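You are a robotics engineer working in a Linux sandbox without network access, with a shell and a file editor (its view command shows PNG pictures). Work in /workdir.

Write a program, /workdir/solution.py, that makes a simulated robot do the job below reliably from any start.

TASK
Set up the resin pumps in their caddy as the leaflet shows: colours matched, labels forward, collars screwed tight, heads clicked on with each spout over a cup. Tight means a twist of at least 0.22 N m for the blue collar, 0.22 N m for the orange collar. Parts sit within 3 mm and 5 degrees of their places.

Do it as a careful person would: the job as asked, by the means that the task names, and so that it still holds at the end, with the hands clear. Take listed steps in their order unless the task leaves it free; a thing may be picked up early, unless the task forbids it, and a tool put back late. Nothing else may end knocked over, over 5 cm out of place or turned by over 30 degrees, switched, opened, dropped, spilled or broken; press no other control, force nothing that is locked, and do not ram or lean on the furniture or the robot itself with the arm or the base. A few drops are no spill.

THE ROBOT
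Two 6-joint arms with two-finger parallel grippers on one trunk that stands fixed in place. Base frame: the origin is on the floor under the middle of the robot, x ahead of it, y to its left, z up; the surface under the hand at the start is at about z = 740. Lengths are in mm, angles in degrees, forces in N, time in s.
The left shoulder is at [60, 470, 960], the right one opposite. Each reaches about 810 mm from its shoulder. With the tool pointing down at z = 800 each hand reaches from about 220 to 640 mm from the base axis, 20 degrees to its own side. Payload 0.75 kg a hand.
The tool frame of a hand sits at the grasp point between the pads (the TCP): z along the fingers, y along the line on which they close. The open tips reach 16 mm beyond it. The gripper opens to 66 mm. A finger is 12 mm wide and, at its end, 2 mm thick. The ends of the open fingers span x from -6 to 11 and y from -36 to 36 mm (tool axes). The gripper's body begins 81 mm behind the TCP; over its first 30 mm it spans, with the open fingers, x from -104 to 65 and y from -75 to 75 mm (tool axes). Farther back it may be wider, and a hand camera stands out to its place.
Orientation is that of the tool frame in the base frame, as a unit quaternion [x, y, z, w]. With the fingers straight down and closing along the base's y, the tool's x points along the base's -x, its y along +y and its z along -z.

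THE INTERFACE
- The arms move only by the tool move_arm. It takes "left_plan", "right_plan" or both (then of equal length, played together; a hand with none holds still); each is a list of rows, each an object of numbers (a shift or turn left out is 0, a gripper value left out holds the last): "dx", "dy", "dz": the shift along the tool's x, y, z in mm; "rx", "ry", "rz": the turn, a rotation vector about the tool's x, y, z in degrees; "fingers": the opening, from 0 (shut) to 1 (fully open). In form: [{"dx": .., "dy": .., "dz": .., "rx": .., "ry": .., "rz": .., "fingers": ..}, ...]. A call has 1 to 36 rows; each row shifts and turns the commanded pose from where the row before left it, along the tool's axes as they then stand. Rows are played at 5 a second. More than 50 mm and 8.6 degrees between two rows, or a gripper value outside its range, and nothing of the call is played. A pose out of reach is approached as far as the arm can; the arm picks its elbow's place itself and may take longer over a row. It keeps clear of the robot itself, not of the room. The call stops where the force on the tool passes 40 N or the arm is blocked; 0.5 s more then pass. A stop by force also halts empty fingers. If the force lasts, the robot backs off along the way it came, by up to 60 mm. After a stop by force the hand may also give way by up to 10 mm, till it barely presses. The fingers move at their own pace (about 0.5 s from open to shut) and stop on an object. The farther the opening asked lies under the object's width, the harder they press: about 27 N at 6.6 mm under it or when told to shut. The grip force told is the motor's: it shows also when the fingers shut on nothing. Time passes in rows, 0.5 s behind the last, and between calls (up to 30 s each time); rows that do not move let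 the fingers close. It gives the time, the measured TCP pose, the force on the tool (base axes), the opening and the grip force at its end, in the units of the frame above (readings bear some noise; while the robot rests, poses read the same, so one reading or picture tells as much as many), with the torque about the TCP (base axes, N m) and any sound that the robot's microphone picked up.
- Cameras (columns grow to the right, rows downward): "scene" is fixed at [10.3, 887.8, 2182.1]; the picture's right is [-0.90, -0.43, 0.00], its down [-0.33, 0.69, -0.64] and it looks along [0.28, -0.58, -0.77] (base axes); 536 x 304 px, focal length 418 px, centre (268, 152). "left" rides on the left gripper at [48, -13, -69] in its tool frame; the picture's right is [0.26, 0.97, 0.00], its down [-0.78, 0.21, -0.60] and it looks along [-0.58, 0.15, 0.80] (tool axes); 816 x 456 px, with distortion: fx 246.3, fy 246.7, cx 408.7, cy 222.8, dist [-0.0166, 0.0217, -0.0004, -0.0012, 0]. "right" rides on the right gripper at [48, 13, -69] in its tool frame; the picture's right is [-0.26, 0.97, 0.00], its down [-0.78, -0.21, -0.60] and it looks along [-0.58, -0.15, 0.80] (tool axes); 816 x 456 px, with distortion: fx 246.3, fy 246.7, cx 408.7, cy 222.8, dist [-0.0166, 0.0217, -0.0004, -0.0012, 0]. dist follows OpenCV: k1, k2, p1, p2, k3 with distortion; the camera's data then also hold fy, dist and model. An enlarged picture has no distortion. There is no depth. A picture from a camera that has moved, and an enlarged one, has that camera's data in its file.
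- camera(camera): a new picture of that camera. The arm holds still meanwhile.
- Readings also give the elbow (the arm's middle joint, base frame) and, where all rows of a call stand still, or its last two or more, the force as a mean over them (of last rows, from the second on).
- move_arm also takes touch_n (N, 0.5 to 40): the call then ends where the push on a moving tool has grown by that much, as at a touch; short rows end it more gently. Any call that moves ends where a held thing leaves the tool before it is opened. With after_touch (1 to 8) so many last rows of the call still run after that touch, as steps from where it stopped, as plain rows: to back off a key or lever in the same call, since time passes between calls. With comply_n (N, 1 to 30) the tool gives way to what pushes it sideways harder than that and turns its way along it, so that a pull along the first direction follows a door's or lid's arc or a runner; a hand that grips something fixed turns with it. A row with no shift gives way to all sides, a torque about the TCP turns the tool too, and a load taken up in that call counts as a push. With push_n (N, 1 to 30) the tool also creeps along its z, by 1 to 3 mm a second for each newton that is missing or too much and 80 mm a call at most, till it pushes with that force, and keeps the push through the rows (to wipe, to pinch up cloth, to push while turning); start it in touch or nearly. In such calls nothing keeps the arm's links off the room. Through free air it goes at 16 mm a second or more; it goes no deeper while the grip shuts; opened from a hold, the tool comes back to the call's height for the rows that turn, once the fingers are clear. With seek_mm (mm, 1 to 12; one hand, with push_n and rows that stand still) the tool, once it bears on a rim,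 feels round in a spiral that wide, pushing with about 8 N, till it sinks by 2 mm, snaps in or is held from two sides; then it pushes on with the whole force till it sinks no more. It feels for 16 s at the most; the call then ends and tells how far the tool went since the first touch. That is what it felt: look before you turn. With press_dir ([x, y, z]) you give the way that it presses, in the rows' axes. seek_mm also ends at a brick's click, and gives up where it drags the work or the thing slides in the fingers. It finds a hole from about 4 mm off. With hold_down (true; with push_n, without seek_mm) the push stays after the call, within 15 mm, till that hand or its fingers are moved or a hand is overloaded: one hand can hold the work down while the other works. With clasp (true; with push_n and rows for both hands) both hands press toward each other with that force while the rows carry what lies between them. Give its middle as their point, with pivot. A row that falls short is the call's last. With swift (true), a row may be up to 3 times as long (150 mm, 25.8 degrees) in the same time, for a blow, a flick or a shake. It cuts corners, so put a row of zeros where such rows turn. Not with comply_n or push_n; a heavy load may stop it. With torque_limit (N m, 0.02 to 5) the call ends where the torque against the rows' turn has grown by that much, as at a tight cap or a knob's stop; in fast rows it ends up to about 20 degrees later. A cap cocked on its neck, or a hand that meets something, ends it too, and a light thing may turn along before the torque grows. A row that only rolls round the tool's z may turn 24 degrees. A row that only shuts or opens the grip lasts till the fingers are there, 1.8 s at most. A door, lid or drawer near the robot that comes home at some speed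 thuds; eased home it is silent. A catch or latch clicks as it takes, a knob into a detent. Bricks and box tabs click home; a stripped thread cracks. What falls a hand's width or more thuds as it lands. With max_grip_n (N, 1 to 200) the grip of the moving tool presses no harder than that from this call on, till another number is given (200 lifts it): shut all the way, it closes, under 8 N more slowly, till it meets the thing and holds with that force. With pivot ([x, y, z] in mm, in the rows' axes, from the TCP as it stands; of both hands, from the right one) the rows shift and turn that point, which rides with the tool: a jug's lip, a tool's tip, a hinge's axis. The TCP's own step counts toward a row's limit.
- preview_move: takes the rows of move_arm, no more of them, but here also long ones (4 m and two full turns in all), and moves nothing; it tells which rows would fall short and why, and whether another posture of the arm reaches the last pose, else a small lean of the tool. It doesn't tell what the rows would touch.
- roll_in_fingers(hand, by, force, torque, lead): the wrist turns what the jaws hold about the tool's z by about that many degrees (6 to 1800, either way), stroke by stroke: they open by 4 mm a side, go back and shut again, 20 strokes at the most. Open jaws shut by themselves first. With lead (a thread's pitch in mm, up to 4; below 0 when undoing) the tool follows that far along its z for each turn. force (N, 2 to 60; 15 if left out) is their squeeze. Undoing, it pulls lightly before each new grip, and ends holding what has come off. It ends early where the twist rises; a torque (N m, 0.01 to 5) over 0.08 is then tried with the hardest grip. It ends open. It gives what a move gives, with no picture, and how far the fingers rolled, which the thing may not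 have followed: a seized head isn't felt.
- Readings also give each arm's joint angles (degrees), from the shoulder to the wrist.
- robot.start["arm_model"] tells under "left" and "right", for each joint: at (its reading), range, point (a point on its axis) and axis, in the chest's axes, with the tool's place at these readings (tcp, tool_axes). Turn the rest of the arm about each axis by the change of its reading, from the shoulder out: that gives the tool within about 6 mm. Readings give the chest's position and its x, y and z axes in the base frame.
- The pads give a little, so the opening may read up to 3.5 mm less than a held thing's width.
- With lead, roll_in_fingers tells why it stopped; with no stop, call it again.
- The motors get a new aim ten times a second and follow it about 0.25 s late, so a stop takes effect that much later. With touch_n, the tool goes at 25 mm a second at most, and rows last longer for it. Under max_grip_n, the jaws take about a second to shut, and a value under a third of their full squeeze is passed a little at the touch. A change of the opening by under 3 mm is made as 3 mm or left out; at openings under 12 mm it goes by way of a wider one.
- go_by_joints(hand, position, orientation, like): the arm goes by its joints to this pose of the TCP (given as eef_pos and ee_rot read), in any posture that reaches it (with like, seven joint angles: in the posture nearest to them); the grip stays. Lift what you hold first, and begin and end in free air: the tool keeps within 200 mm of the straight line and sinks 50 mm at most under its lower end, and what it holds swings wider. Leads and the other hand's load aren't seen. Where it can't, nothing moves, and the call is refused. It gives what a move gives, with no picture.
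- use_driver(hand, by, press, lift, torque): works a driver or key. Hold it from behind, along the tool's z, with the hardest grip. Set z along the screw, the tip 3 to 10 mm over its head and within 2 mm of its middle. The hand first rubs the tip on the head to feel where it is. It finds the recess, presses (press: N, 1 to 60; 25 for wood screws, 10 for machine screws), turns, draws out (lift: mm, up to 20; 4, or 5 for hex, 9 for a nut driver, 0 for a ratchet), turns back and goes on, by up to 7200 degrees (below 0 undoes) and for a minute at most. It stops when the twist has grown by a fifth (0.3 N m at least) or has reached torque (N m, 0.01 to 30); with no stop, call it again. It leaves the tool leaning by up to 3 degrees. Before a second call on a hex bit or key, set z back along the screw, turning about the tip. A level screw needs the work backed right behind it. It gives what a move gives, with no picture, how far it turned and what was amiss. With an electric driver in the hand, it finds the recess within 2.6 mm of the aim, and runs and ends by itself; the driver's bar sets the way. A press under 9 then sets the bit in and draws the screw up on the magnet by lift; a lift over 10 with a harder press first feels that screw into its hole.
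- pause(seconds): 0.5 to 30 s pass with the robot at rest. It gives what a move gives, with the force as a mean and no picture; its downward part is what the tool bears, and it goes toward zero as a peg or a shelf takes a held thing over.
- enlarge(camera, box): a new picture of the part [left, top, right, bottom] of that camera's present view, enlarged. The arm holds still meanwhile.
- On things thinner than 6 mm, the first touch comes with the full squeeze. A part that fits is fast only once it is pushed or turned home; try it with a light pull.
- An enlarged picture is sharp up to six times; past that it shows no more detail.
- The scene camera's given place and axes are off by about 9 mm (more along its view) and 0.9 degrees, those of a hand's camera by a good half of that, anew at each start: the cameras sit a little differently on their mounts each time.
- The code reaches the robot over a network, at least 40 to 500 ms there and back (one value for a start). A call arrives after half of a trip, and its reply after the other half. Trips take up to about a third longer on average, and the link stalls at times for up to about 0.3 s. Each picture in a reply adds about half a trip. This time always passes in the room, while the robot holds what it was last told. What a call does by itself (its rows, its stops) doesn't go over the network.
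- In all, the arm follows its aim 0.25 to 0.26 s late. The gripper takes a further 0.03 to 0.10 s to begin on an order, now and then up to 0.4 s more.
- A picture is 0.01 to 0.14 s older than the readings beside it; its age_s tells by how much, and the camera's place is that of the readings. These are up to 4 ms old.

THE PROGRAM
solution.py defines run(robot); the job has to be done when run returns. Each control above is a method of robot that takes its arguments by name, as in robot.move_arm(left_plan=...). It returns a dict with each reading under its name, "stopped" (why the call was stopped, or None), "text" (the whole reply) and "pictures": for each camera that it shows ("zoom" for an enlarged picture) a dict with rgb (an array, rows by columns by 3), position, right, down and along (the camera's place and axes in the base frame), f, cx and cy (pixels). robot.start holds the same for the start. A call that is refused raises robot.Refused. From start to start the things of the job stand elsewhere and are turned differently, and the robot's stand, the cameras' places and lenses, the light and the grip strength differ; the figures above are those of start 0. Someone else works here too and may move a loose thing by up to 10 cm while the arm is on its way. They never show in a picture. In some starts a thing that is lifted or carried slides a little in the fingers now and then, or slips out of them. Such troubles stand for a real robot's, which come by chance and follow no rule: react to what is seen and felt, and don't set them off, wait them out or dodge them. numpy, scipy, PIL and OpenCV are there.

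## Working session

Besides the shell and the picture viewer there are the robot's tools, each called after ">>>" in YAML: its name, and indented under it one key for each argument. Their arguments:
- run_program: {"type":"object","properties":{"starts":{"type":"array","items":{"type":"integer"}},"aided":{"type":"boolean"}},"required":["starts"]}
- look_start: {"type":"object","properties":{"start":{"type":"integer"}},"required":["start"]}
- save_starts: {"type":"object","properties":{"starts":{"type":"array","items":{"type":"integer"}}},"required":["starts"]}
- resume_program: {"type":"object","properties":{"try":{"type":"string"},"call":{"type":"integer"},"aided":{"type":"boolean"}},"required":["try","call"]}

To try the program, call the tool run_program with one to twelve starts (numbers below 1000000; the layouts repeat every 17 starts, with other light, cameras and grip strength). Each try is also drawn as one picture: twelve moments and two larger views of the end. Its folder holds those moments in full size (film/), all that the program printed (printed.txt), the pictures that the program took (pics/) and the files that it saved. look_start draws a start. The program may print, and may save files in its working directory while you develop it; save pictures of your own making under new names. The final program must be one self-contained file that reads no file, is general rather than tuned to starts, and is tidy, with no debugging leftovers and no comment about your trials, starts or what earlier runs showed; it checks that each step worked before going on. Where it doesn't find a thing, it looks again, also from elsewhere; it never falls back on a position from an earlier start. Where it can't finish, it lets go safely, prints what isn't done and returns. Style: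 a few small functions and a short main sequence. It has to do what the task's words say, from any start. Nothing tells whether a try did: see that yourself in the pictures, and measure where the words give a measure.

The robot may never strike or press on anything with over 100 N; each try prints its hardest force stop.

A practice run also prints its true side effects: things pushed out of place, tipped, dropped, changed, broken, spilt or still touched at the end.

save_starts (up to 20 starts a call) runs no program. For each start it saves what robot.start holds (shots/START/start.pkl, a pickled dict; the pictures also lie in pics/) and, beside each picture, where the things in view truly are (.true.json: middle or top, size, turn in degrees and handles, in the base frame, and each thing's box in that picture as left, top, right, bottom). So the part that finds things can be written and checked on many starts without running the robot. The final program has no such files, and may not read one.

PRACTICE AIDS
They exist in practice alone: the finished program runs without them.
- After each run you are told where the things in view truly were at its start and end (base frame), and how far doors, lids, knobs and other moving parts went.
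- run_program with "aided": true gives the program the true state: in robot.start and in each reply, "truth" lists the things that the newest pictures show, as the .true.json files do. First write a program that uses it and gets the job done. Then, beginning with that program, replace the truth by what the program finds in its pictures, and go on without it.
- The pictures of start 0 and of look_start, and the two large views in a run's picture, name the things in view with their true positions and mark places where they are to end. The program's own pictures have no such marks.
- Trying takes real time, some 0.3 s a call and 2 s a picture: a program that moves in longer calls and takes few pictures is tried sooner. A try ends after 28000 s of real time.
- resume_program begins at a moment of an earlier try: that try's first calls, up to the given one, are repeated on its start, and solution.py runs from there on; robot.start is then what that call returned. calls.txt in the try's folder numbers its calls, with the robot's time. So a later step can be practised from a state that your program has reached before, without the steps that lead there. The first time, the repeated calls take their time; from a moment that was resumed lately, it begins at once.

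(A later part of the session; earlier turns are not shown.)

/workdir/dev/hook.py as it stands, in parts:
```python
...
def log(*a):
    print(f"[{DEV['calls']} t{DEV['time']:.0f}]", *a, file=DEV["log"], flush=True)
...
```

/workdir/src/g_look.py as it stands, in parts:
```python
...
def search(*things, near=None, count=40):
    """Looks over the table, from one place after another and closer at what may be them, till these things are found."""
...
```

```bash
cd /workdir; cat src/g_look.py; sed -n 1106,1245p runs/026_start6/log.txt | grep -v "fine\|PIC\|settle" | cut -c1-175 | grep -v "move_arm right [3-5] " | head -90
```

```text
# ---------------------------------------------------------------- looking

SEARCH_SPOTS = [(540, -70), (480, -330), (500, 160), (440, -480), (630, 200), (610, -400), (400, 280),
                (330, -80), (300, -320), (300, 150), (650, 50), (640, -200), (560, 380), (300, -520), (580, -560)]


def by_nearness(point):
    return sorted(world.arms, key=lambda arm: norm(arm.shoulder - point))


def make_way(arm):
    """Takes the other arm aside, unless it holds something."""
    if not arm.other().held:
        try:
            park(arm.other())
        except Trouble:
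            if not arm.held:
                park(arm)
                park(arm.other())


def look(arms, target, *wishes):
    """Brings the camera that is best placed to look at a target, the first arm's if it is about as good; gives that arm."""
    choices = [(cost + 2.5 * rank, q, arm) for rank, arm in enumerate(arms) for cost, q in viewpoints(arm, target, *wishes)]
    if not choices:
        raise Trouble("no camera can get a view")
    _, q, arm = min(choices, key=lambda choice: choice[0])
    make_way(arm)
    go(arm, q, FULL_OPENING)
    return arm


def find_fingers(arm):
    """Learns how the camera sits on its mount from where the fingers show."""
    picture = photograph(arm, carry(arm.pose(), combos((-25, 25), (-55, 55), (-25, 25)).T))
    starts = arm.pose() @ shift(*combos(*[(-7, 0, 7)] * 3))
    fit = max((Fit(picture, arm.hand, T, np.diag(spread(3, 0.4) ** 2)) for T in starts), key=lambda fit: fit.contrast)
    if fit.quality > 0.7:
        world.fuse(fit.residual, fit.noise)
    return fit.quality > 0.7


def confirm(picture, thing):
    """Tells whether a thing shows where it is believed to be, and learns what the picture tells of it."""
    found = track(picture, thing)
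    if found:
        set_label(thing, thing.labels + read_label(picture, thing, thing.pose()))
    return found


def refit(picture, thing):
    """Finds a thing that has slid or tipped a little from where it is believed to be."""
    changes, pivot = np.vstack([np.zeros(6), np.diag(spread(7, 18)), -np.diag(spread(7, 18))]), thing.pivot()
    if thing.parent in world.arms:
        changes = np.vstack([changes, np.outer((-50, -40, -30, -9, 9, 30, 40, 50), np.eye(6)[4])])
    starts = [thing.pose() @ pivot @ twist(change) @ inv(pivot) for change in changes]
    fit = max((Fit(picture, thing, T, thing.covariance(spread(4, 7))) for T in starts), key=lambda fit: fit.quality)
    if fit.quality < GOOD_FIT + 0.12 or match(picture, thing, fit.T)[0] < 0.3:
        return False
    thing.put(fit.T, spread(6, 8), thing.parent)
    world.fuse(fit.residual, fit.noise)
    return True


def recognise(arm, thing):
    """Looks at a thing from where the arm stands, and round about if it has moved; tells whether it was found."""
    picture = photograph(arm, thing.marks(100, 12))
    if confirm(picture, thing) or thing.kind in LIES and refit(picture, thing):
        return True
    fit = discover(photograph(arm, thing.marks(100, 110)), thing, thing.middle())
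    if fit:
        adopt(fit)
    return bool(fit) and confirm(photograph(arm, thing.marks(100, 12)), thing)


def view(thing, slant, directions, arms=None):
    """Looks at a thing from another direction than those listed and adds it to them; tells whether it was found."""
    arm = look(arms or by_nearness(thing.middle()), thing.middle(), 130 + thing.radius, slant, directions, thing)
    directions.append(thing.middle() - arm.camera.pose()[:3, 3])
    return recognise(arm, thing)


def scan(spot, things, slant):
    """Looks over the table round a spot for these things; gives places where their colours show unexplained."""
    arm = look(by_nearness(spot), spot, 330, slant)
    picture = photograph(arm, spot + combos((-150, 150), (-150, 150), (0, 90)).T)
    for thing in world.all("caddy", "rack", "board"):
        if thing.known:
            track(picture, thing)
    for thing in things:
        fit = not thing.known and discover(picture, thing)
        if fit:
            adopt(fit)
            confirm(picture, thing)
    return [lead for thing in things if not thing.known for lead in likely_spots(picture, thing)[:1]]


def search(*things, near=None, count=40):
    """Looks over the table, from one place after another and closer at what may be them, till these things are found."""
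    spots = [np.array([*spot, TABLE + 10]) for spot in SEARCH_SPOTS]
    if near is not None:
        spots = sorted(spots + [np.r_[near[:2], TABLE + 10]], key=lambda spot: norm(spot - near))
    agenda, followed = [(spot, slant) for slant in (15, 45) for spot in spots], []
    for _ in range(count):
        if agenda and not all(thing.known for thing in things):
            spot, slant = agenda.pop(0)
            with contextlib.suppress(Trouble):
                for lead in scan(spot, things, slant):
                    tried = sum(norm(lead - other) < 70 for other in followed)
                    if tried < 2:
                        followed.append(lead)
                        agenda.insert(1 + 3 * tried, (lead, 20 + 25 * tried))
    missing = [str(thing) for thing in things if not thing.known]
    if missing:
        raise Trouble("cannot find the " + ", ".join(missing))


def sight(thing, views, arms):
    """Looks at a thing till it has been seen from so many sides; tells whether it was seen at all."""
    directions, found = [], 0
    for slant in (15, 45, 35, 25, 50)[:views + 2]:
        found += found < views and view(thing, slant, directions, arms)
    return found > 0


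def locate(thing, views=2, arms=None):
    """Makes sure where a thing is; if it is gone, looks where it may have dropped into, and then everywhere."""
    if thing.known and sight(thing, views, arms):
        return
    if thing.fast:
        raise Trouble(f"cannot make out the {thing}")
    last = thing.middle() if thing.middle()[2] > TABLE else None
    for base, local in thing.seats.items():
        thing.put(base.pose() @ local, spread(3, 3), base)
        if sight(thing, views, arms):
            return
    for _ in range(3):
        thing.known = False
        search(thing, near=last)
        if sight(thing, views, arms):
            return
    thing.known = False
    raise Trouble(f"cannot make out the {thing}")


def find_leaflet(leaflet):
    for y in (-100, 0, -200):
        if not leaflet.known:
            spot = np.array([740, y, TABLE + 60])
            arm = look(world.arms[::-1], spot, 470, 55, [(0.3, 1, -0.7), (0.3, -1, -0.7)])
            place_leaflet(leaflet, photograph(arm, spot + combos((-150, 300), (-400, 400), (-60, 260)).T))


def survey():
    """Finds everything on the table, and learns the errors of both arms from the caddy."""
    caddy, rack, (left, right) = world.one("caddy"), world.one("rack"), world.arms
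    for arm in world.arms:
        park(arm)
        for y in (350, 250, 150):
            if find_fingers(arm):
                break
            look([arm], np.array([300, y * arm.side, TABLE]), 330, 10)
    for arm in (right, left):
        locate(caddy, 4, [arm])
    locate(rack, 1)
    rack.shape(rack_pieces())
    for pump in world.all("pump"):
        pump.seats[rack] = shift(*RACK_HOLE[pump.colour])
        pump.put(rack.pose() @ pump.seats[rack], spread(1.5, 1.5))
    find_leaflet(world.one("leaflet"))
    loose = world.all("bottle", "collar", "head", "cup")
    search(*loose)
    with contextlib.suppress(Trouble):
        search(world.one("board"), near=world.all("bottle")[0].middle(), count=5)
    for thing in sorted(loose, key=lambda thing: thing.middle()[1]):
        locate(thing, 1)


[562 t954] << ease_down 1.9
[563 t960]     move_arm left 28 {} [259.7, 479.0, 1001.6] F [0.8, -0.3, -2.8] w 66.0  
[563 t960] >> let_go right 54.7
[564 t962]     move_arm right 2 {} [389.0, -101.9, 895.1] F [1.1, 1.5, 3.3] w 55.1  
[565 t964]     move_arm right 7 {} [365.7, -84.2, 926.5] F [0.1, -1.0, -4.1] w 55.1  
[565 t964] >> locate blue collar 1
[567 t966]   fused blue collar q 0.62 seen 0.94 chi 5 err [-0.2 -0.2 -1.6] tilt 4/17 yaw -10/-108
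[567 t966] SITS blue collar [1.3 2.7 4.1 0. ]
[567 t966] >> tighten blue collar
[568 t970]     move_arm right 16 {} [393.1, -114.2, 942.8] F [-6.1, -6.6, -0.9] w 55.9  
[569 t970] >> refit  blue collar
[569 t970]   fused blue collar q 0.95 seen 0.92 chi 0 err [ 1.3 -1.4  0.7] tilt 17/17 yaw -9/-108
[569 t970] << refit 1
[572 t975]   fused blue collar q 0.92 seen 0.88 chi 1 err [ 1.3 -1.7  0.5] tilt 17/17 yaw -9/-108
[574 t978]     move_arm right 6 {} [394.1, -111.6, 900.1] F [1.5, 1.2, 4.3] w 55.9  
[576 t981]     move_arm right 2 {'max_grip_n': 200} [392.5, -114.2, 897.5] F [-4.3, -3.4, 1.1] w 34.3  
[577 t982]     move_arm right 2 {} [393.3, -113.9, 897.3] F [2.5, 2.9, 2.2] w 55.4  
[578 t986]     move_arm right 17 {} [393.0, -115.3, 895.9] F [-2.2, -1.1, 2.3] w 55.4  
[580 t989]     move_arm right 2 {} [394.5, -113.1, 899.1] F [-5.6, -5.7, -0.1] w 34.9  
[581 t998]     move_arm right 36 {'torque_limit': 0.15} [394.4, -109.0, 899.7] F [-0.2, 0.0, 4.3] w 34.9  
[581 t998] ROLL 267 0.15 None
[582 t999]     move_arm right 2 {} [395.5, -108.9, 899.4] F [0.8, 0.2, 1.5] w 55.8  
[583 t1007]     move_arm right 36 {} [394.9, -109.9, 897.4] F [-4.2, -3.7, 0.6] w 55.8  
[587 t1013]     move_arm right 2 {} [394.2, -114.8, 895.9] F [2.5, 2.2, -0.3] w 34.2  
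[588 t1021]     move_arm right 36 {'torque_limit': 0.15} [392.9, -112.3, 896.2] F [0.0, 1.2, 3.8] w 34.2  
[588 t1021] ROLL 268 0.15 None
[589 t1022]     move_arm right 2 {} [395.0, -114.6, 894.8] F [-1.6, -0.7, 1.4] w 56.3  
[590 t1030]     move_arm right 36 {} [394.3, -117.0, 892.2] F [-4.6, -2.6, -0.2] w 56.3  
[594 t1036]     move_arm right 2 {} [392.9, -113.8, 891.7] F [-0.4, -1.3, 3.3] w 33.8  
[595 t1048]     move_arm right 36 {'torque_limit': 0.15} [391.3, -110.4, 892.2] F [-0.9, -0.5, 4.4] w 33.8  
[595 t1048] ROLL 268 0.15 None
[596 t1050]     move_arm right 2 {} [391.5, -111.1, 891.2] F [-0.5, -0.7, 2.5] w 55.9  
[597 t1057]     move_arm right 36 {} [391.0, -112.8, 888.0] F [-0.5, -0.7, 0.2] w 55.9  
[600 t1062]     move_arm right 2 {} [393.4, -114.9, 891.1] F [-3.5, -4.3, 1.3] w 34.3  
[601 t1075]     move_arm right 36 {'torque_limit': 0.15} [393.2, -112.8, 886.0] F [-5.3, -2.9, 0.4] w 32.0  stopped in row 33 (right hand): the torque grew by the amount asked
[601 t1075] ROLL 244 0.15 stopped in row 33 (right hand): the torque grew by the amount asked; the commanded pose is now the measured one
[602 t1076]     move_arm right 2 {} [393.3, -112.8, 886.1] F [-3.5, -2.7, 0.0] w 55.8  
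[603 t1083]     move_arm right 33 {} [394.3, -112.6, 887.6] F [-2.2, -2.6, -0.5] w 55.8  
[608 t1090]     move_arm right 2 {} [393.9, -113.9, 889.6] F [-1.8, -1.0, 0.9] w 34.9  
[609 t1096]     move_arm right 23 {'torque_limit': 0.3} [394.0, -114.0, 889.6] F [1.3, 0.6, 2.1] w 34.2  
[609 t1096] ROLL 20 0.3 None
[610 t1097]     move_arm right 2 {} [394.4, -113.7, 889.6] F [-4.9, -4.1, -1.4] w 56.1  
[612 t1100]     move_arm right 2 {} [394.8, -113.8, 889.8] F [-2.4, -1.7, -0.9] w 34.9  
[613 t1113]     move_arm right 36 {'torque_limit': 0.15} [389.1, -95.3, 896.9] F [1.1, 0.7, 0.0] w 0.0  stopped in row 34 (right hand): the held thing left the tool; the comma
[613 t1113] ROLL 261 0.15 stopped in row 34 (right hand): the held thing left the tool; the commanded pose is now the measured one
[614 t1115]     move_arm right 2 {} [389.1, -94.4, 896.9] F [4.0, 3.1, 1.5] w 56.1  
[615 t1122]     move_arm right 35 {} [386.8, -95.4, 896.6] F [0.4, 1.7, 2.6] w 56.4  
[620 t1130]     move_arm right 2 {} [394.8, -114.6, 888.8] F [-0.6, 0.2, 0.3] w 34.7  
[621 t1143]     move_arm right 36 {'torque_limit': 0.15} [398.7, -112.6, 886.4] F [-2.2, -1.9, -0.3] w 34.0  
[621 t1143] ROLL 268 0.15 None
[622 t1144]     move_arm right 2 {} [397.8, -112.9, 886.2] F [2.3, 2.3, 1.7] w 55.9  
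[623 t1152]     move_arm right 36 {} [398.7, -115.0, 885.8] F [1.6, 0.9, 1.6] w 55.9  
[628 t1160]     move_arm right 2 {} [395.3, -113.5, 884.8] F [-5.3, -4.4, 2.4] w 34.5  
[629 t1164]     move_arm right 36 {'torque_limit': 0.15} [400.4, -115.7, 885.2] F [-1.4, -1.9, -0.9] w 31.5  stopped in row 9 (right hand): the torque grew by the amount asked
[629 t1164] ROLL 61 0.15 stopped in row 9 (right hand): the torque grew by the amount asked; the commanded pose is now the measured one
[630 t1165]     move_arm right 2 {} [400.3, -115.7, 885.2] F [-1.2, -1.2, 0.4] w 55.4  
[631 t1168]     move_arm right 10 {} [400.7, -115.4, 885.2] F [-0.8, 0.0, 0.3] w 55.4  
[634 t1173]     move_arm right 2 {} [396.4, -116.5, 883.7] F [7.6, 4.0, 5.1] w 32.6  
[635 t1182]     move_arm right 23 {'torque_limit': 0.3} [396.8, -116.3, 882.8] F [6.2, 0.7, 1.6] w 31.5  
[635 t1182] ROLL 20 0.3 None
[636 t1183]     move_arm right 2 {} [391.8, -112.6, 883.5] F [1.5, 0.3, 1.4] w 55.4  
[641 t1191]     move_arm right 2 {} [395.2, -112.7, 885.5] F [3.1, 1.2, -0.3] w 34.7  
[642 t1204]     move_arm right 36 {'torque_limit': 0.15} [399.2, -110.6, 889.1] F [5.3, 2.6, -3.5] w 33.5  
[642 t1204] ROLL 267 0.15 None
[642 t1204] >> let_go right 55.7
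[643 t1206]     move_arm right 2 {} [396.8, -110.2, 889.8] F [5.2, 2.8, -1.1] w 55.6  
[644 t1208]     move_arm right 6 {} [401.0, -122.5, 925.6] F [-0.1, 0.1, -5.1] w 55.6  
[644 t1208] >> locate blue collar 2
[645 t1210]     move_arm right 6 {} [410.2, -124.2, 949.6] F [-9.1, -9.0, -2.5] w 65.6  
[646 t1210] >> refit  blue collar
[646 t1210]   fused blue collar q 0.86 seen 0.83 chi 0 err [ 0.8 -0.6  1.6] tilt 1/0 yaw -6/-67
[646 t1210] << refit 1
[647 t1216]     move_arm right 15 {} [361.0, -85.8, 955.0] F [4.4, 9.1, -1.2] w 65.6  
[648 t1216]   fused blue collar q 0.91 seen 0.82 chi 2 err [ 0.1 -0.8  1.3] tilt 0/0 yaw -6/-67
[648 t1216] SITS screwed False 3.6906566949687214 0.20282575866946034
[648 t1216] !! tighten the blue collar is not screwed tight
[648 t1216] 
[648 t1216] >> recover
[648 t1216] >> install blue collar blue
[648 t1216] >> locate blue collar 1
[649 t1220]     move_arm right 9 {} [387.6, -116.8, 954.0] F [-0.7, -0.3, -4.1] w 65.6  
```

```bash
cd /workdir; cat > dev/w22.py <<'E'
import re,glob,sys,numpy as np,collections
rows=collections.defaultdict(list)
for f in sorted(glob.glob(f'/workdir/runs/{sys.argv[1]}_*/log.txt')):
    last={};cur=None;insd=False;wig=0
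    for l in open(f):
        m=re.search(r'fused (.*?) q .*err \[(.*?)\]',l)
        if m: last[m.group(1)]=np.array(m.group(2).split(),float)
        m=re.search(r'>> plan_transfer (.*?) *$',l)
        if m: cur=m.group(1).strip()
        if '>> set_down' in l: insd=True
        if '>> let_go' in l: insd=False
        if '>> wiggle' in l: wig=1
        if '>> ease_down' in l and insd:
            wig=0;kind=cur.split()[-1];col=cur.split()[0]
            base={'head':col+' pump','collar':col+' pump','pump':col+' bottle'}.get(kind,'caddy')
            d=last.get(cur,np.zeros(3))-last.get(base,np.zeros(3))
        m=re.search(r'<< ease_down (.*)',l)
        if m and insd: rows[kind].append((f.split('/')[-2][9:],round(float(np.hypot(*d[:2])),1),float(m.group(1)),wig))
for k,v in rows.items(): print(k,' '.join(f"{a}:{b}/{c}{'w'*w}" for a,b,c,w in v))
E
python3 dev/w22.py 026; sed -n 1,116p src/b_world.py
```

```text
bottle 10:0.3/-0.4 10:0.5/1.5 13:1.5/-0.7 13:1.3/-0.8 13:0.2/0.5 13:0.9/0.2w 16:0.2/-0.4 16:0.4/0.4 2:3.9/1.0 2:0.6/1.4w 4:0.6/-0.0 4:3.9/0.3 4:1.0/0.7 5:0.8/-1.2 5:0.3/0.9 6:4.2/0.4 6:1.3/0.9 6:1.2/1.7 7:0.4/0.5 7:1.9/-0.7 7:0.3/0.3 8:1.8/-3.5 8:1.5/-3.2 8:1.7/-1.8 8:1.7/-2.3 8:0.4/0.3
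pump 10:1.1/1.0 10:1.9/0.2 13:1.1/0.8 13:2.0/0.3 16:1.5/0.5 16:1.2/0.8 2:1.8/0.8 2:2.6/-0.1 4:1.3/0.0 4:1.4/0.5w 5:2.1/0.7 5:2.1/0.4 6:0.7/1.0 6:0.2/0.6 7:0.2/1.0 7:1.2/1.1 8:0.9/0.7 8:1.9/1.0
collar 10:1.8/-0.7 10:1.7/2.7 13:0.2/0.1 13:0.7/0.1 16:0.3/3.5w 16:0.6/0.4 2:1.1/3.7w 2:1.5/-0.1 4:1.3/5.0w 4:0.7/0.0 4:2.7/-0.9w 5:3.9/5.9w 5:2.6/4.9w 5:2.4/4.3w 5:1.6/4.6w 5:5.1/1.6w 6:3.0/1.9w 6:1.5/-0.6w 7:0.9/3.6w 7:1.3/-0.2w 8:2.0/-0.3 8:2.1/-0.1
head 10:1.8/1.2 10:0.9/1.5 13:0.2/1.2 13:0.6/1.3 16:0.1/2.3 16:0.9/0.7 16:2.1/2.7 2:1.3/1.3 2:1.2/1.6 4:0.4/1.0 4:2.5/12.7w 4:3.3/1.3w 5:0.1/2.1 5:4.0/4.2w 5:4.1/14.4w 5:4.1/4.5w 5:3.2/0.6 5:3.1/4.5w 5:3.3/4.3w 5:3.2/4.7w 5:3.8/0.5 5:3.4/1.7 6:0.2/1.9 6:2.0/13.2w 6:2.2/12.8w 6:2.6/12.6w 6:4.8/1.2 6:1.1/2.9w 7:1.6/1.4 7:0.9/1.7 8:1.1/1.8 8:1.9/1.7
cup 10:0.6/-2.4 10:1.3/-5.3 13:1.2/-4.3 13:0.5/-1.7 16:0.5/-3.6 16:0.5/-3.6 2:0.7/-0.2 2:1.1/-2.1 4:0.9/-1.4 4:1.1/-2.9 5:0.8/-2.8 5:1.0/-3.4 6:0.9/-2.5 6:0.8/-2.7 7:0.3/-2.8 7:0.1/-4.1 8:1.3/-5.2 8:0.6/-2.6
# ---------------------------------------------------------------- what is known of the world

class World:
    """The robot, the things, and the covariance of all that is estimated."""

    def begin(self, robot):
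        self.robot, self.frames, self.things, self.arms = robot, [], [], []
        self.covariance, self.snaps = np.zeros((0, 0)), 0

    def enrol(self, frame, spread):
        """Adds the frame's unknowns to the filter and gives their place in it."""
        count = len(self.covariance)
        self.frames.append(frame)
        self.covariance = np.pad(self.covariance, (0, len(spread)))
        block = slice(count, count + len(spread))
        self.covariance[block, block] = np.diag(np.square(spread))
        return block

    def fuse(self, residual, noise):
        """An iterated Kalman update; residual() gives the misfit and its Jacobian."""
        P, done = self.covariance, np.zeros(len(self.covariance))
        for _ in range(3):
            misfit, H = residual()
            gain = np.linalg.solve(H @ P @ H.T + noise, H @ P).T
            step = gain @ (H @ done - misfit) - done
            for frame in self.frames:
                frame.nudge(step[frame.block])
            done += step
        P = P - gain @ H @ P
        self.covariance = (P + P.T) / 2

    def all(self, *kinds):
        return [thing for thing in self.things if thing.kind in kinds]

    def one(self, kind, colour=None):
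        return next(thing for thing in self.all(kind) if thing.colour == colour)

    def solids(self, *without):
        """Everything with a known place that can hide or be hit."""
        things = self.things + [arm.hand for arm in self.arms]
        return [thing for thing in things if thing.known and thing not in without]


world = World()


class Frame:
    """A pose that is estimated relative to a parent, or to the robot's base."""

    def __init__(self, parent, local, spread):
        self.parent, self.local = parent, local
        self.block = world.enrol(self, spread)

    def pose(self):
        return self.parent.pose() @ self.local if self.parent else self.local

    def jacobian(self):
        """How the pose moves, in base axes, with each unknown of the filter."""
        J = self.parent.jacobian() if self.parent else np.zeros((6, len(world.covariance)))
        J[:, self.block] = adjoint(self.pose())
        return J

    def nudge(self, step):
        self.local = self.local @ twist(step)


def spread(mm, degrees):
    return np.repeat([mm, degrees], 3).astype(float)


class Thing(Frame):
    """A body made of convex pieces."""

    def __init__(self, kind, pieces, colour=None):
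        super().__init__(None, np.eye(4), np.zeros(6))
        self.kind, self.colour, self.known = kind, colour, False
        self.fast = False  # screwed tight or clicked on
        self.seats = {}  # for each thing that it might have dropped into: its pose on that
        self.labels = np.zeros((4, 3))  # of a bottle: how often each face showed blue, orange or blank
        self.shape(pieces)

    def shape(self, pieces):
        self.pieces, self.corners = pieces, np.vstack([piece.corners for piece in pieces])
        self.centre, self.radius = ball_around(self.corners)
        self.cloud = np.vstack([piece.skin(3 + self.radius / 50) for piece in pieces])

    def __str__(self):
        return f"{self.colour} {self.kind}" if self.colour else self.kind

    def middle(self):
        return carry(self.pose(), self.centre)[0]

    def marks(self, count, margin=0.0):
        """Some points on the thing, in the base frame, or this much farther out."""
        points = self.cloud[::len(self.cloud) // count + 1]
        return carry(self.pose(), points + margin * unit(points - self.centre))

    def pivot(self):
        """The frame about which the thing would slide and tip: the hand that holds it, or its own middle."""
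        return inv(self.local) if self.parent in world.arms else shift(*self.centre)

    def covariance(self, doubt):
        A = adjoint(self.pivot())
        return A @ np.diag(np.square(doubt)) @ A.T

    def loosen(self, doubt):
        """The thing may have moved by so much along and about the axes of its pivot."""
        world.covariance[self.block, self.block] += self.covariance(doubt)

    def put(self, T, doubt, parent=None):
        """Takes the thing to be at T and to go with parent, whatever was believed before."""
        self.parent, self.local, self.known = parent, inv(parent.pose()) @ T if parent else T, True
        world.covariance[self.block, :] = world.covariance[:, self.block] = 0
        self.loosen(doubt)
```

```bash
cd /workdir; grep -n "fused .* \(pump\|collar\|bottle\|head\)\|<< ease\|>> install\|>> tighten\|SITS\|call_watcher" runs/026_start5/log.txt | awk -F'[][]' '{split($2,a," "); if (a[1]>395 && a[1]<640) print}' | cut -d: -f2- | sed 's/ t[0-9]*\]/]/; s/  */ /g; s/fused //; s/ yaw.*//; s/seen //' | cut -c1-100 | head -120
```

```text
[402] blue collar q 0.95 0.93 chi 1 err [-3.9 -0.6 1.3] tilt 0/0
[402] SITS blue collar [ 1.6 1.3 0.4 -0. ]
[402] >> tighten blue collar
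[404] blue collar q 0.93 0.88 chi 1 err [-4.2 -0.6 1.1] tilt 0/0
[406] blue collar q 0.89 0.88 chi 1 err [-4.2 -0.7 1. ] tilt 0/0
[452] blue collar q 0.88 0.71 chi 0 err [-5.2 -1. 1.4] tilt 1/0
[454] blue collar q 0.92 0.79 chi 1 err [-5.7 -0.9 0.8] tilt 0/0
[454] SITS screwed True 1.2660884727687982 0.23508659371821997
[454] >> install orange collar orange
[456] orange collar q 0.94 1.00 chi 1 err [-7.2 -3. 2.3] tilt 19/19
[456] SITS orange collar [ 452.8 -132.2 18.7 0. ]
[459] orange collar q 0.91 1.00 chi 2 err [-7.1 -2.9 2.2] tilt 19/19
[461] orange collar q 0.90 1.00 chi 1 err [-7. -2.9 2.2] tilt 19/19
[466] orange collar q 0.91 0.99 chi 0 err [-7.2 -2.9 1.7] tilt 19/18
[468] orange collar q 0.93 0.98 chi 0 err [-4.4 -1.1 0.6] tilt 3/3
[468] >> call_watcher right 
[470] orange collar q 0.94 0.98 chi 0 err [-5. -1.3 0.9] tilt 3/3
[471] orange collar q 0.95 0.94 chi 2 err [-5.4 -1.1 1.1] tilt 2/3
[471] orange pump q 0.93 0.41 chi 5 err [-4.2 -2.1 -1.3] tilt 0/0
[473] orange collar q 0.96 0.98 chi 0 err [-4.5 -1.1 -0.3] tilt 1/1
[474] orange collar q 0.93 0.91 chi 1 err [-4.6 -1. -0.5] tilt 0/1
[474] orange pump q 0.93 0.39 chi 1 err [-4.2 -2.3 -1.2] tilt 0/0
[477] orange collar q 0.93 0.98 chi 0 err [-4.4 -0.1 0.3] tilt 1/1
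[478] orange collar q 0.95 0.84 chi 1 err [-4.6 -0.1 0.2] tilt 0/1
[478] orange pump q 0.94 0.25 chi 1 err [-4.1 -2.3 -1.2] tilt 0/0
[480] orange collar q 0.97 0.98 chi 0 err [-4.5 -0.8 -0.7] tilt 1/1
[481] orange collar q 0.93 0.65 chi 2 err [-4.4 -0.7 0.6] tilt 0/1
[481] orange pump q 0.93 0.20 chi 3 err [-4.1 -2.3 -1.1] tilt 0/0
[492] << ease_down 4.6
[494] orange collar q 0.93 0.91 chi 4 err [-4.8 -0.9 -0.2] tilt 2/5
[495] orange collar q 0.90 0.61 chi 6 err [-5. -0.6 -0.4] tilt 5/5
[496] orange pump q 0.97 0.11 chi 0 err [-0.1 -7.5 -0.9] tilt 5/0
[498] orange collar q 0.99 0.94 chi 0 err [-4.9 -0.7 0.4] tilt 5/5
[499] orange collar q 0.92 0.69 chi 1 err [-4.8 -0.5 0.2] tilt 5/5
[499] orange pump q 0.88 0.07 chi 13 err [-2.5 -5. -1.9] tilt 2/0
[512] << ease_down 1.6
[517] orange collar q 0.92 0.93 chi 5 err [-4.3 -1.8 -0. ] tilt 1/0
[517] SITS orange collar [3.3 1.7 1.4 0. ]
[517] >> tighten orange collar
[519] orange collar q 0.93 0.90 chi 1 err [-4.5 -1.6 0.2] tilt 1/0
[521] orange collar q 0.88 0.86 chi 1 err [-4.4 -1.5 0.1] tilt 1/0
[563] orange collar q 0.91 0.72 chi 0 err [-5. -0.8 0.7] tilt 1/0
[565] orange collar q 0.93 0.80 chi 1 err [-5.6 -1. 0.4] tilt 1/0
[565] SITS screwed True 2.2951537893251963 1.3177402249089412
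[565] >> install blue head blue
[567] blue head q 0.94 1.00 chi 1 err [-7. -0.9 -0. ] tilt 90/90
[567] SITS blue head [ 276.1 -157.5 89.4 -96.9]
[570] blue head q 0.91 0.96 chi 4 err [-6.7 -0.6 0.4] tilt 90/90
[572] blue head q 0.89 0.77 chi 0 err [-6.7 -0.6 0.4] tilt 90/90
[578] blue head q 0.80 0.49 chi 1 err [-5.2 1.6 -0.8] tilt 91/89
[580] blue head q 0.86 0.48 chi 1 err [-3.5 3. -1. ] tilt 76/74
[583] blue head q 0.78 0.99 chi 21 err [-3.9 1.8 -1.5] tilt 76/74
[586] blue head q 0.87 1.00 chi 10 err [-4.2 0.9 -1.6] tilt 76/74
[592] blue head q 0.98 0.83 chi 1 err [-4.2 0.1 -2.3] tilt 77/74
[595] blue head q 0.96 0.68 chi 0 err [-4.3 -1.6 -0.8] tilt 1/2
[595] >> call_watcher left 
[597] blue head q 0.96 0.67 chi 0 err [-4.2 -1. -0.5] tilt 2/2
[598] blue head q 0.93 0.85 chi 3 err [-4.5 -0.8 -0.3] tilt 2/2
[598] blue pump q 0.98 0.16 chi 8 err [-3. -1.2 -0.8] tilt 1/0
[600] blue head q 0.95 0.69 chi 0 err [-3.1 -0.6 -0.1] tilt 1/1
[601] blue head q 0.96 0.87 chi 1 err [-3.1 -0.4 -0.3] tilt 0/1
[601] blue pump q 0.99 0.16 chi 2 err [-3. -1.1 -0.9] tilt 1/0
[603] blue head q 0.95 0.67 chi 0 err [-3.3 -1.1 -0.3] tilt 1/1
[604] blue head q 0.95 0.87 chi 1 err [-3.2 -1. 0.6] tilt 1/1
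[604] blue pump q 0.99 0.15 chi 2 err [-3.1 -1. -1. ] tilt 1/0
[614] << ease_down 2.1
[620] blue head q 0.97 0.83 chi 6 err [-3.7 -1.5 -0.7] tilt 6/6
[620] SITS blue head [1.1 2.8 5.5 2.3]
[622] blue head q 0.96 0.84 chi 0 err [-3.8 -1.5 -0.5] tilt 7/6
[624] blue head q 0.92 0.90 chi 5 err [-3.6 -1.3 -0.8] tilt 6/6
[624] SITS spout 2.7101975515935504
[626] blue head q 0.93 0.78 chi 3 err [-3.8 -1.1 -1. ] tilt 6/6
[628] blue head q 0.93 0.82 chi 1 err [-3.8 -1. -0.9] tilt 6/6
[631] blue head q 0.90 0.83 chi 0 err [-3.9 -0.3 -0.8] tilt 5/6
[636] blue head q 0.87 0.79 chi 2 err [-3.2 -0.7 -1.5] tilt 3/0
[638] blue head q 0.94 0.94 chi 6 err [-3.2 -0.7 -1.5] tilt 1/0
[638] SITS spout 0.41198434969523523
```

```bash
cd /workdir; cat dev/ed.py; grep -n "^FLAT\|^LIES\|^STAND\|^TABLE\|^SYMMETRY\|^BOTTLE_WEIGHT\|^FINGERTIPS" -A1 src/*.py | cut -c1-220; grep -n "def likeness" -A10 src/*.py; grep -n "^def track" -A22 src/d_vision.py; grep -n "^def adopt" -A10 src/e_find.py
```

```text
import sys
def sub(f, a, b, n=1):
    p=f'/workdir/src/{f}.py' if '/' not in f else f
    s=open(p).read()
    assert s.count(a)>=1, ('missing', f, a[:60])
    assert n!=1 or s.count(a)==1, ('many', f, a[:60])
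    open(p,'w').write(s.replace(a,b))
def between(f, a, b, new):
    """replace from start of a up to (not including) b; b=None: to the end"""
    p=f'/workdir/src/{f}.py'; s=open(p).read(); i=s.index(a); j=s.index(b,i+1) if b else len(s)
    open(p,'w').write(s[:i]+new+s[j:])
src/a_geometry.py:18:TABLE = 740.0
src/a_geometry.py:19:STAND_FRONT, STAND_TOP = 180.0, 835.0
src/a_geometry.py-20-WORK_AREA = ((180, -640), (760, 520))
--
src/a_geometry.py:165:FINGERTIPS = np.array([2.7, 0, 16])
src/a_geometry.py-166-CADDY_FLOOR, POCKET_RIM, BOTTLE_HEIGHT, STEM_TOP = 16, 40, 128, 35.8
src/a_geometry.py:167:BOTTLE_WEIGHT = (0, 0, 55)
src/a_geometry.py-168-LABEL = np.array([(-23.0, -28, 30), (23, -28, 30), (23, -28, 98), (-23, -28, 98)])
--
src/e_find.py:5:SYMMETRY = {"caddy": 360, "rack": 360, "board": 180,
src/e_find.py-6-            "bottle": 90, "pump": 0, "collar": 0, "head": 360, "cup": 0}
src/e_find.py:7:LIES = {"bottle": [(0, 0), (90, 0), (62, 0)], "cup": [(0, 0), (83, 0), (180, 0)], "pump": [(95, 0)],
src/e_find.py-8-        "collar": [(0, 0), (22, 0), (180, 0), (90, 0)], "head": [(9, 0), (0, 180), (0, 95), (0, -95)]}
src/e_find.py:9:FLAT = np.array([25, 25, 0.3, 0.05, 0.05, 10])
src/e_find.py-10-
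src/e_find.py:192:def likeness(thing, T, wanted):
src/e_find.py-193-    """Of the poses that look the same as T, the one turned most like wanted."""
src/e_find.py-194-    relative, period = inv(T) @ wanted, SYMMETRY[thing.kind]
src/e_find.py-195-    angle = np.degrees(np.arctan2(relative[1, 0] - relative[0, 1], relative[0, 0] + relative[1, 1]))
src/e_find.py-196-    return T @ turn("z", period * round(angle / period) if period else angle)
src/e_find.py-197-
src/e_find.py-198-
src/e_find.py-199-def adopt(fit):
src/e_find.py-200-    """Believes a discovered fit: as a refinement if it agrees with what was believed, else afresh."""
src/e_find.py-201-    picture, thing = fit.picture, fit.thing
src/e_find.py-202-    if thing.known:
261:def track(picture, thing):
262-    """Refines what is believed by a thing that shows where it is expected; tells whether it does."""
263-    fit = fit_expected(picture, thing, 0.5)
264-    if fit.quality < GOOD_FIT + 0.25 * ramp(fit.seen, 0.3, 0.05) or fit.surprise() > 40:
265-        return False
266-    world.fuse(fit.residual, fit.noise)
267-    return True
268-
269-
199:def adopt(fit):
200-    """Believes a discovered fit: as a refinement if it agrees with what was believed, else afresh."""
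201-    picture, thing = fit.picture, fit.thing
202-    if thing.known:
203-        again = Fit(picture, thing, likeness(thing, fit.T, thing.pose()), np.diag(spread(1, 1) ** 2))
204-        if again.quality > GOOD_FIT and again.surprise() < 40:
205-            return world.fuse(again.residual, again.noise)
206-    if thing.kind in LIES:
207-        thing.put(fit.T, spread(15, 15), thing.parent if thing.parent in world.arms else None)
208-    else:
209-        thing.put(shift(*fit.T[:2, 3], TABLE) @ turn("z", yaw_of(fit.T)), FLAT)
```

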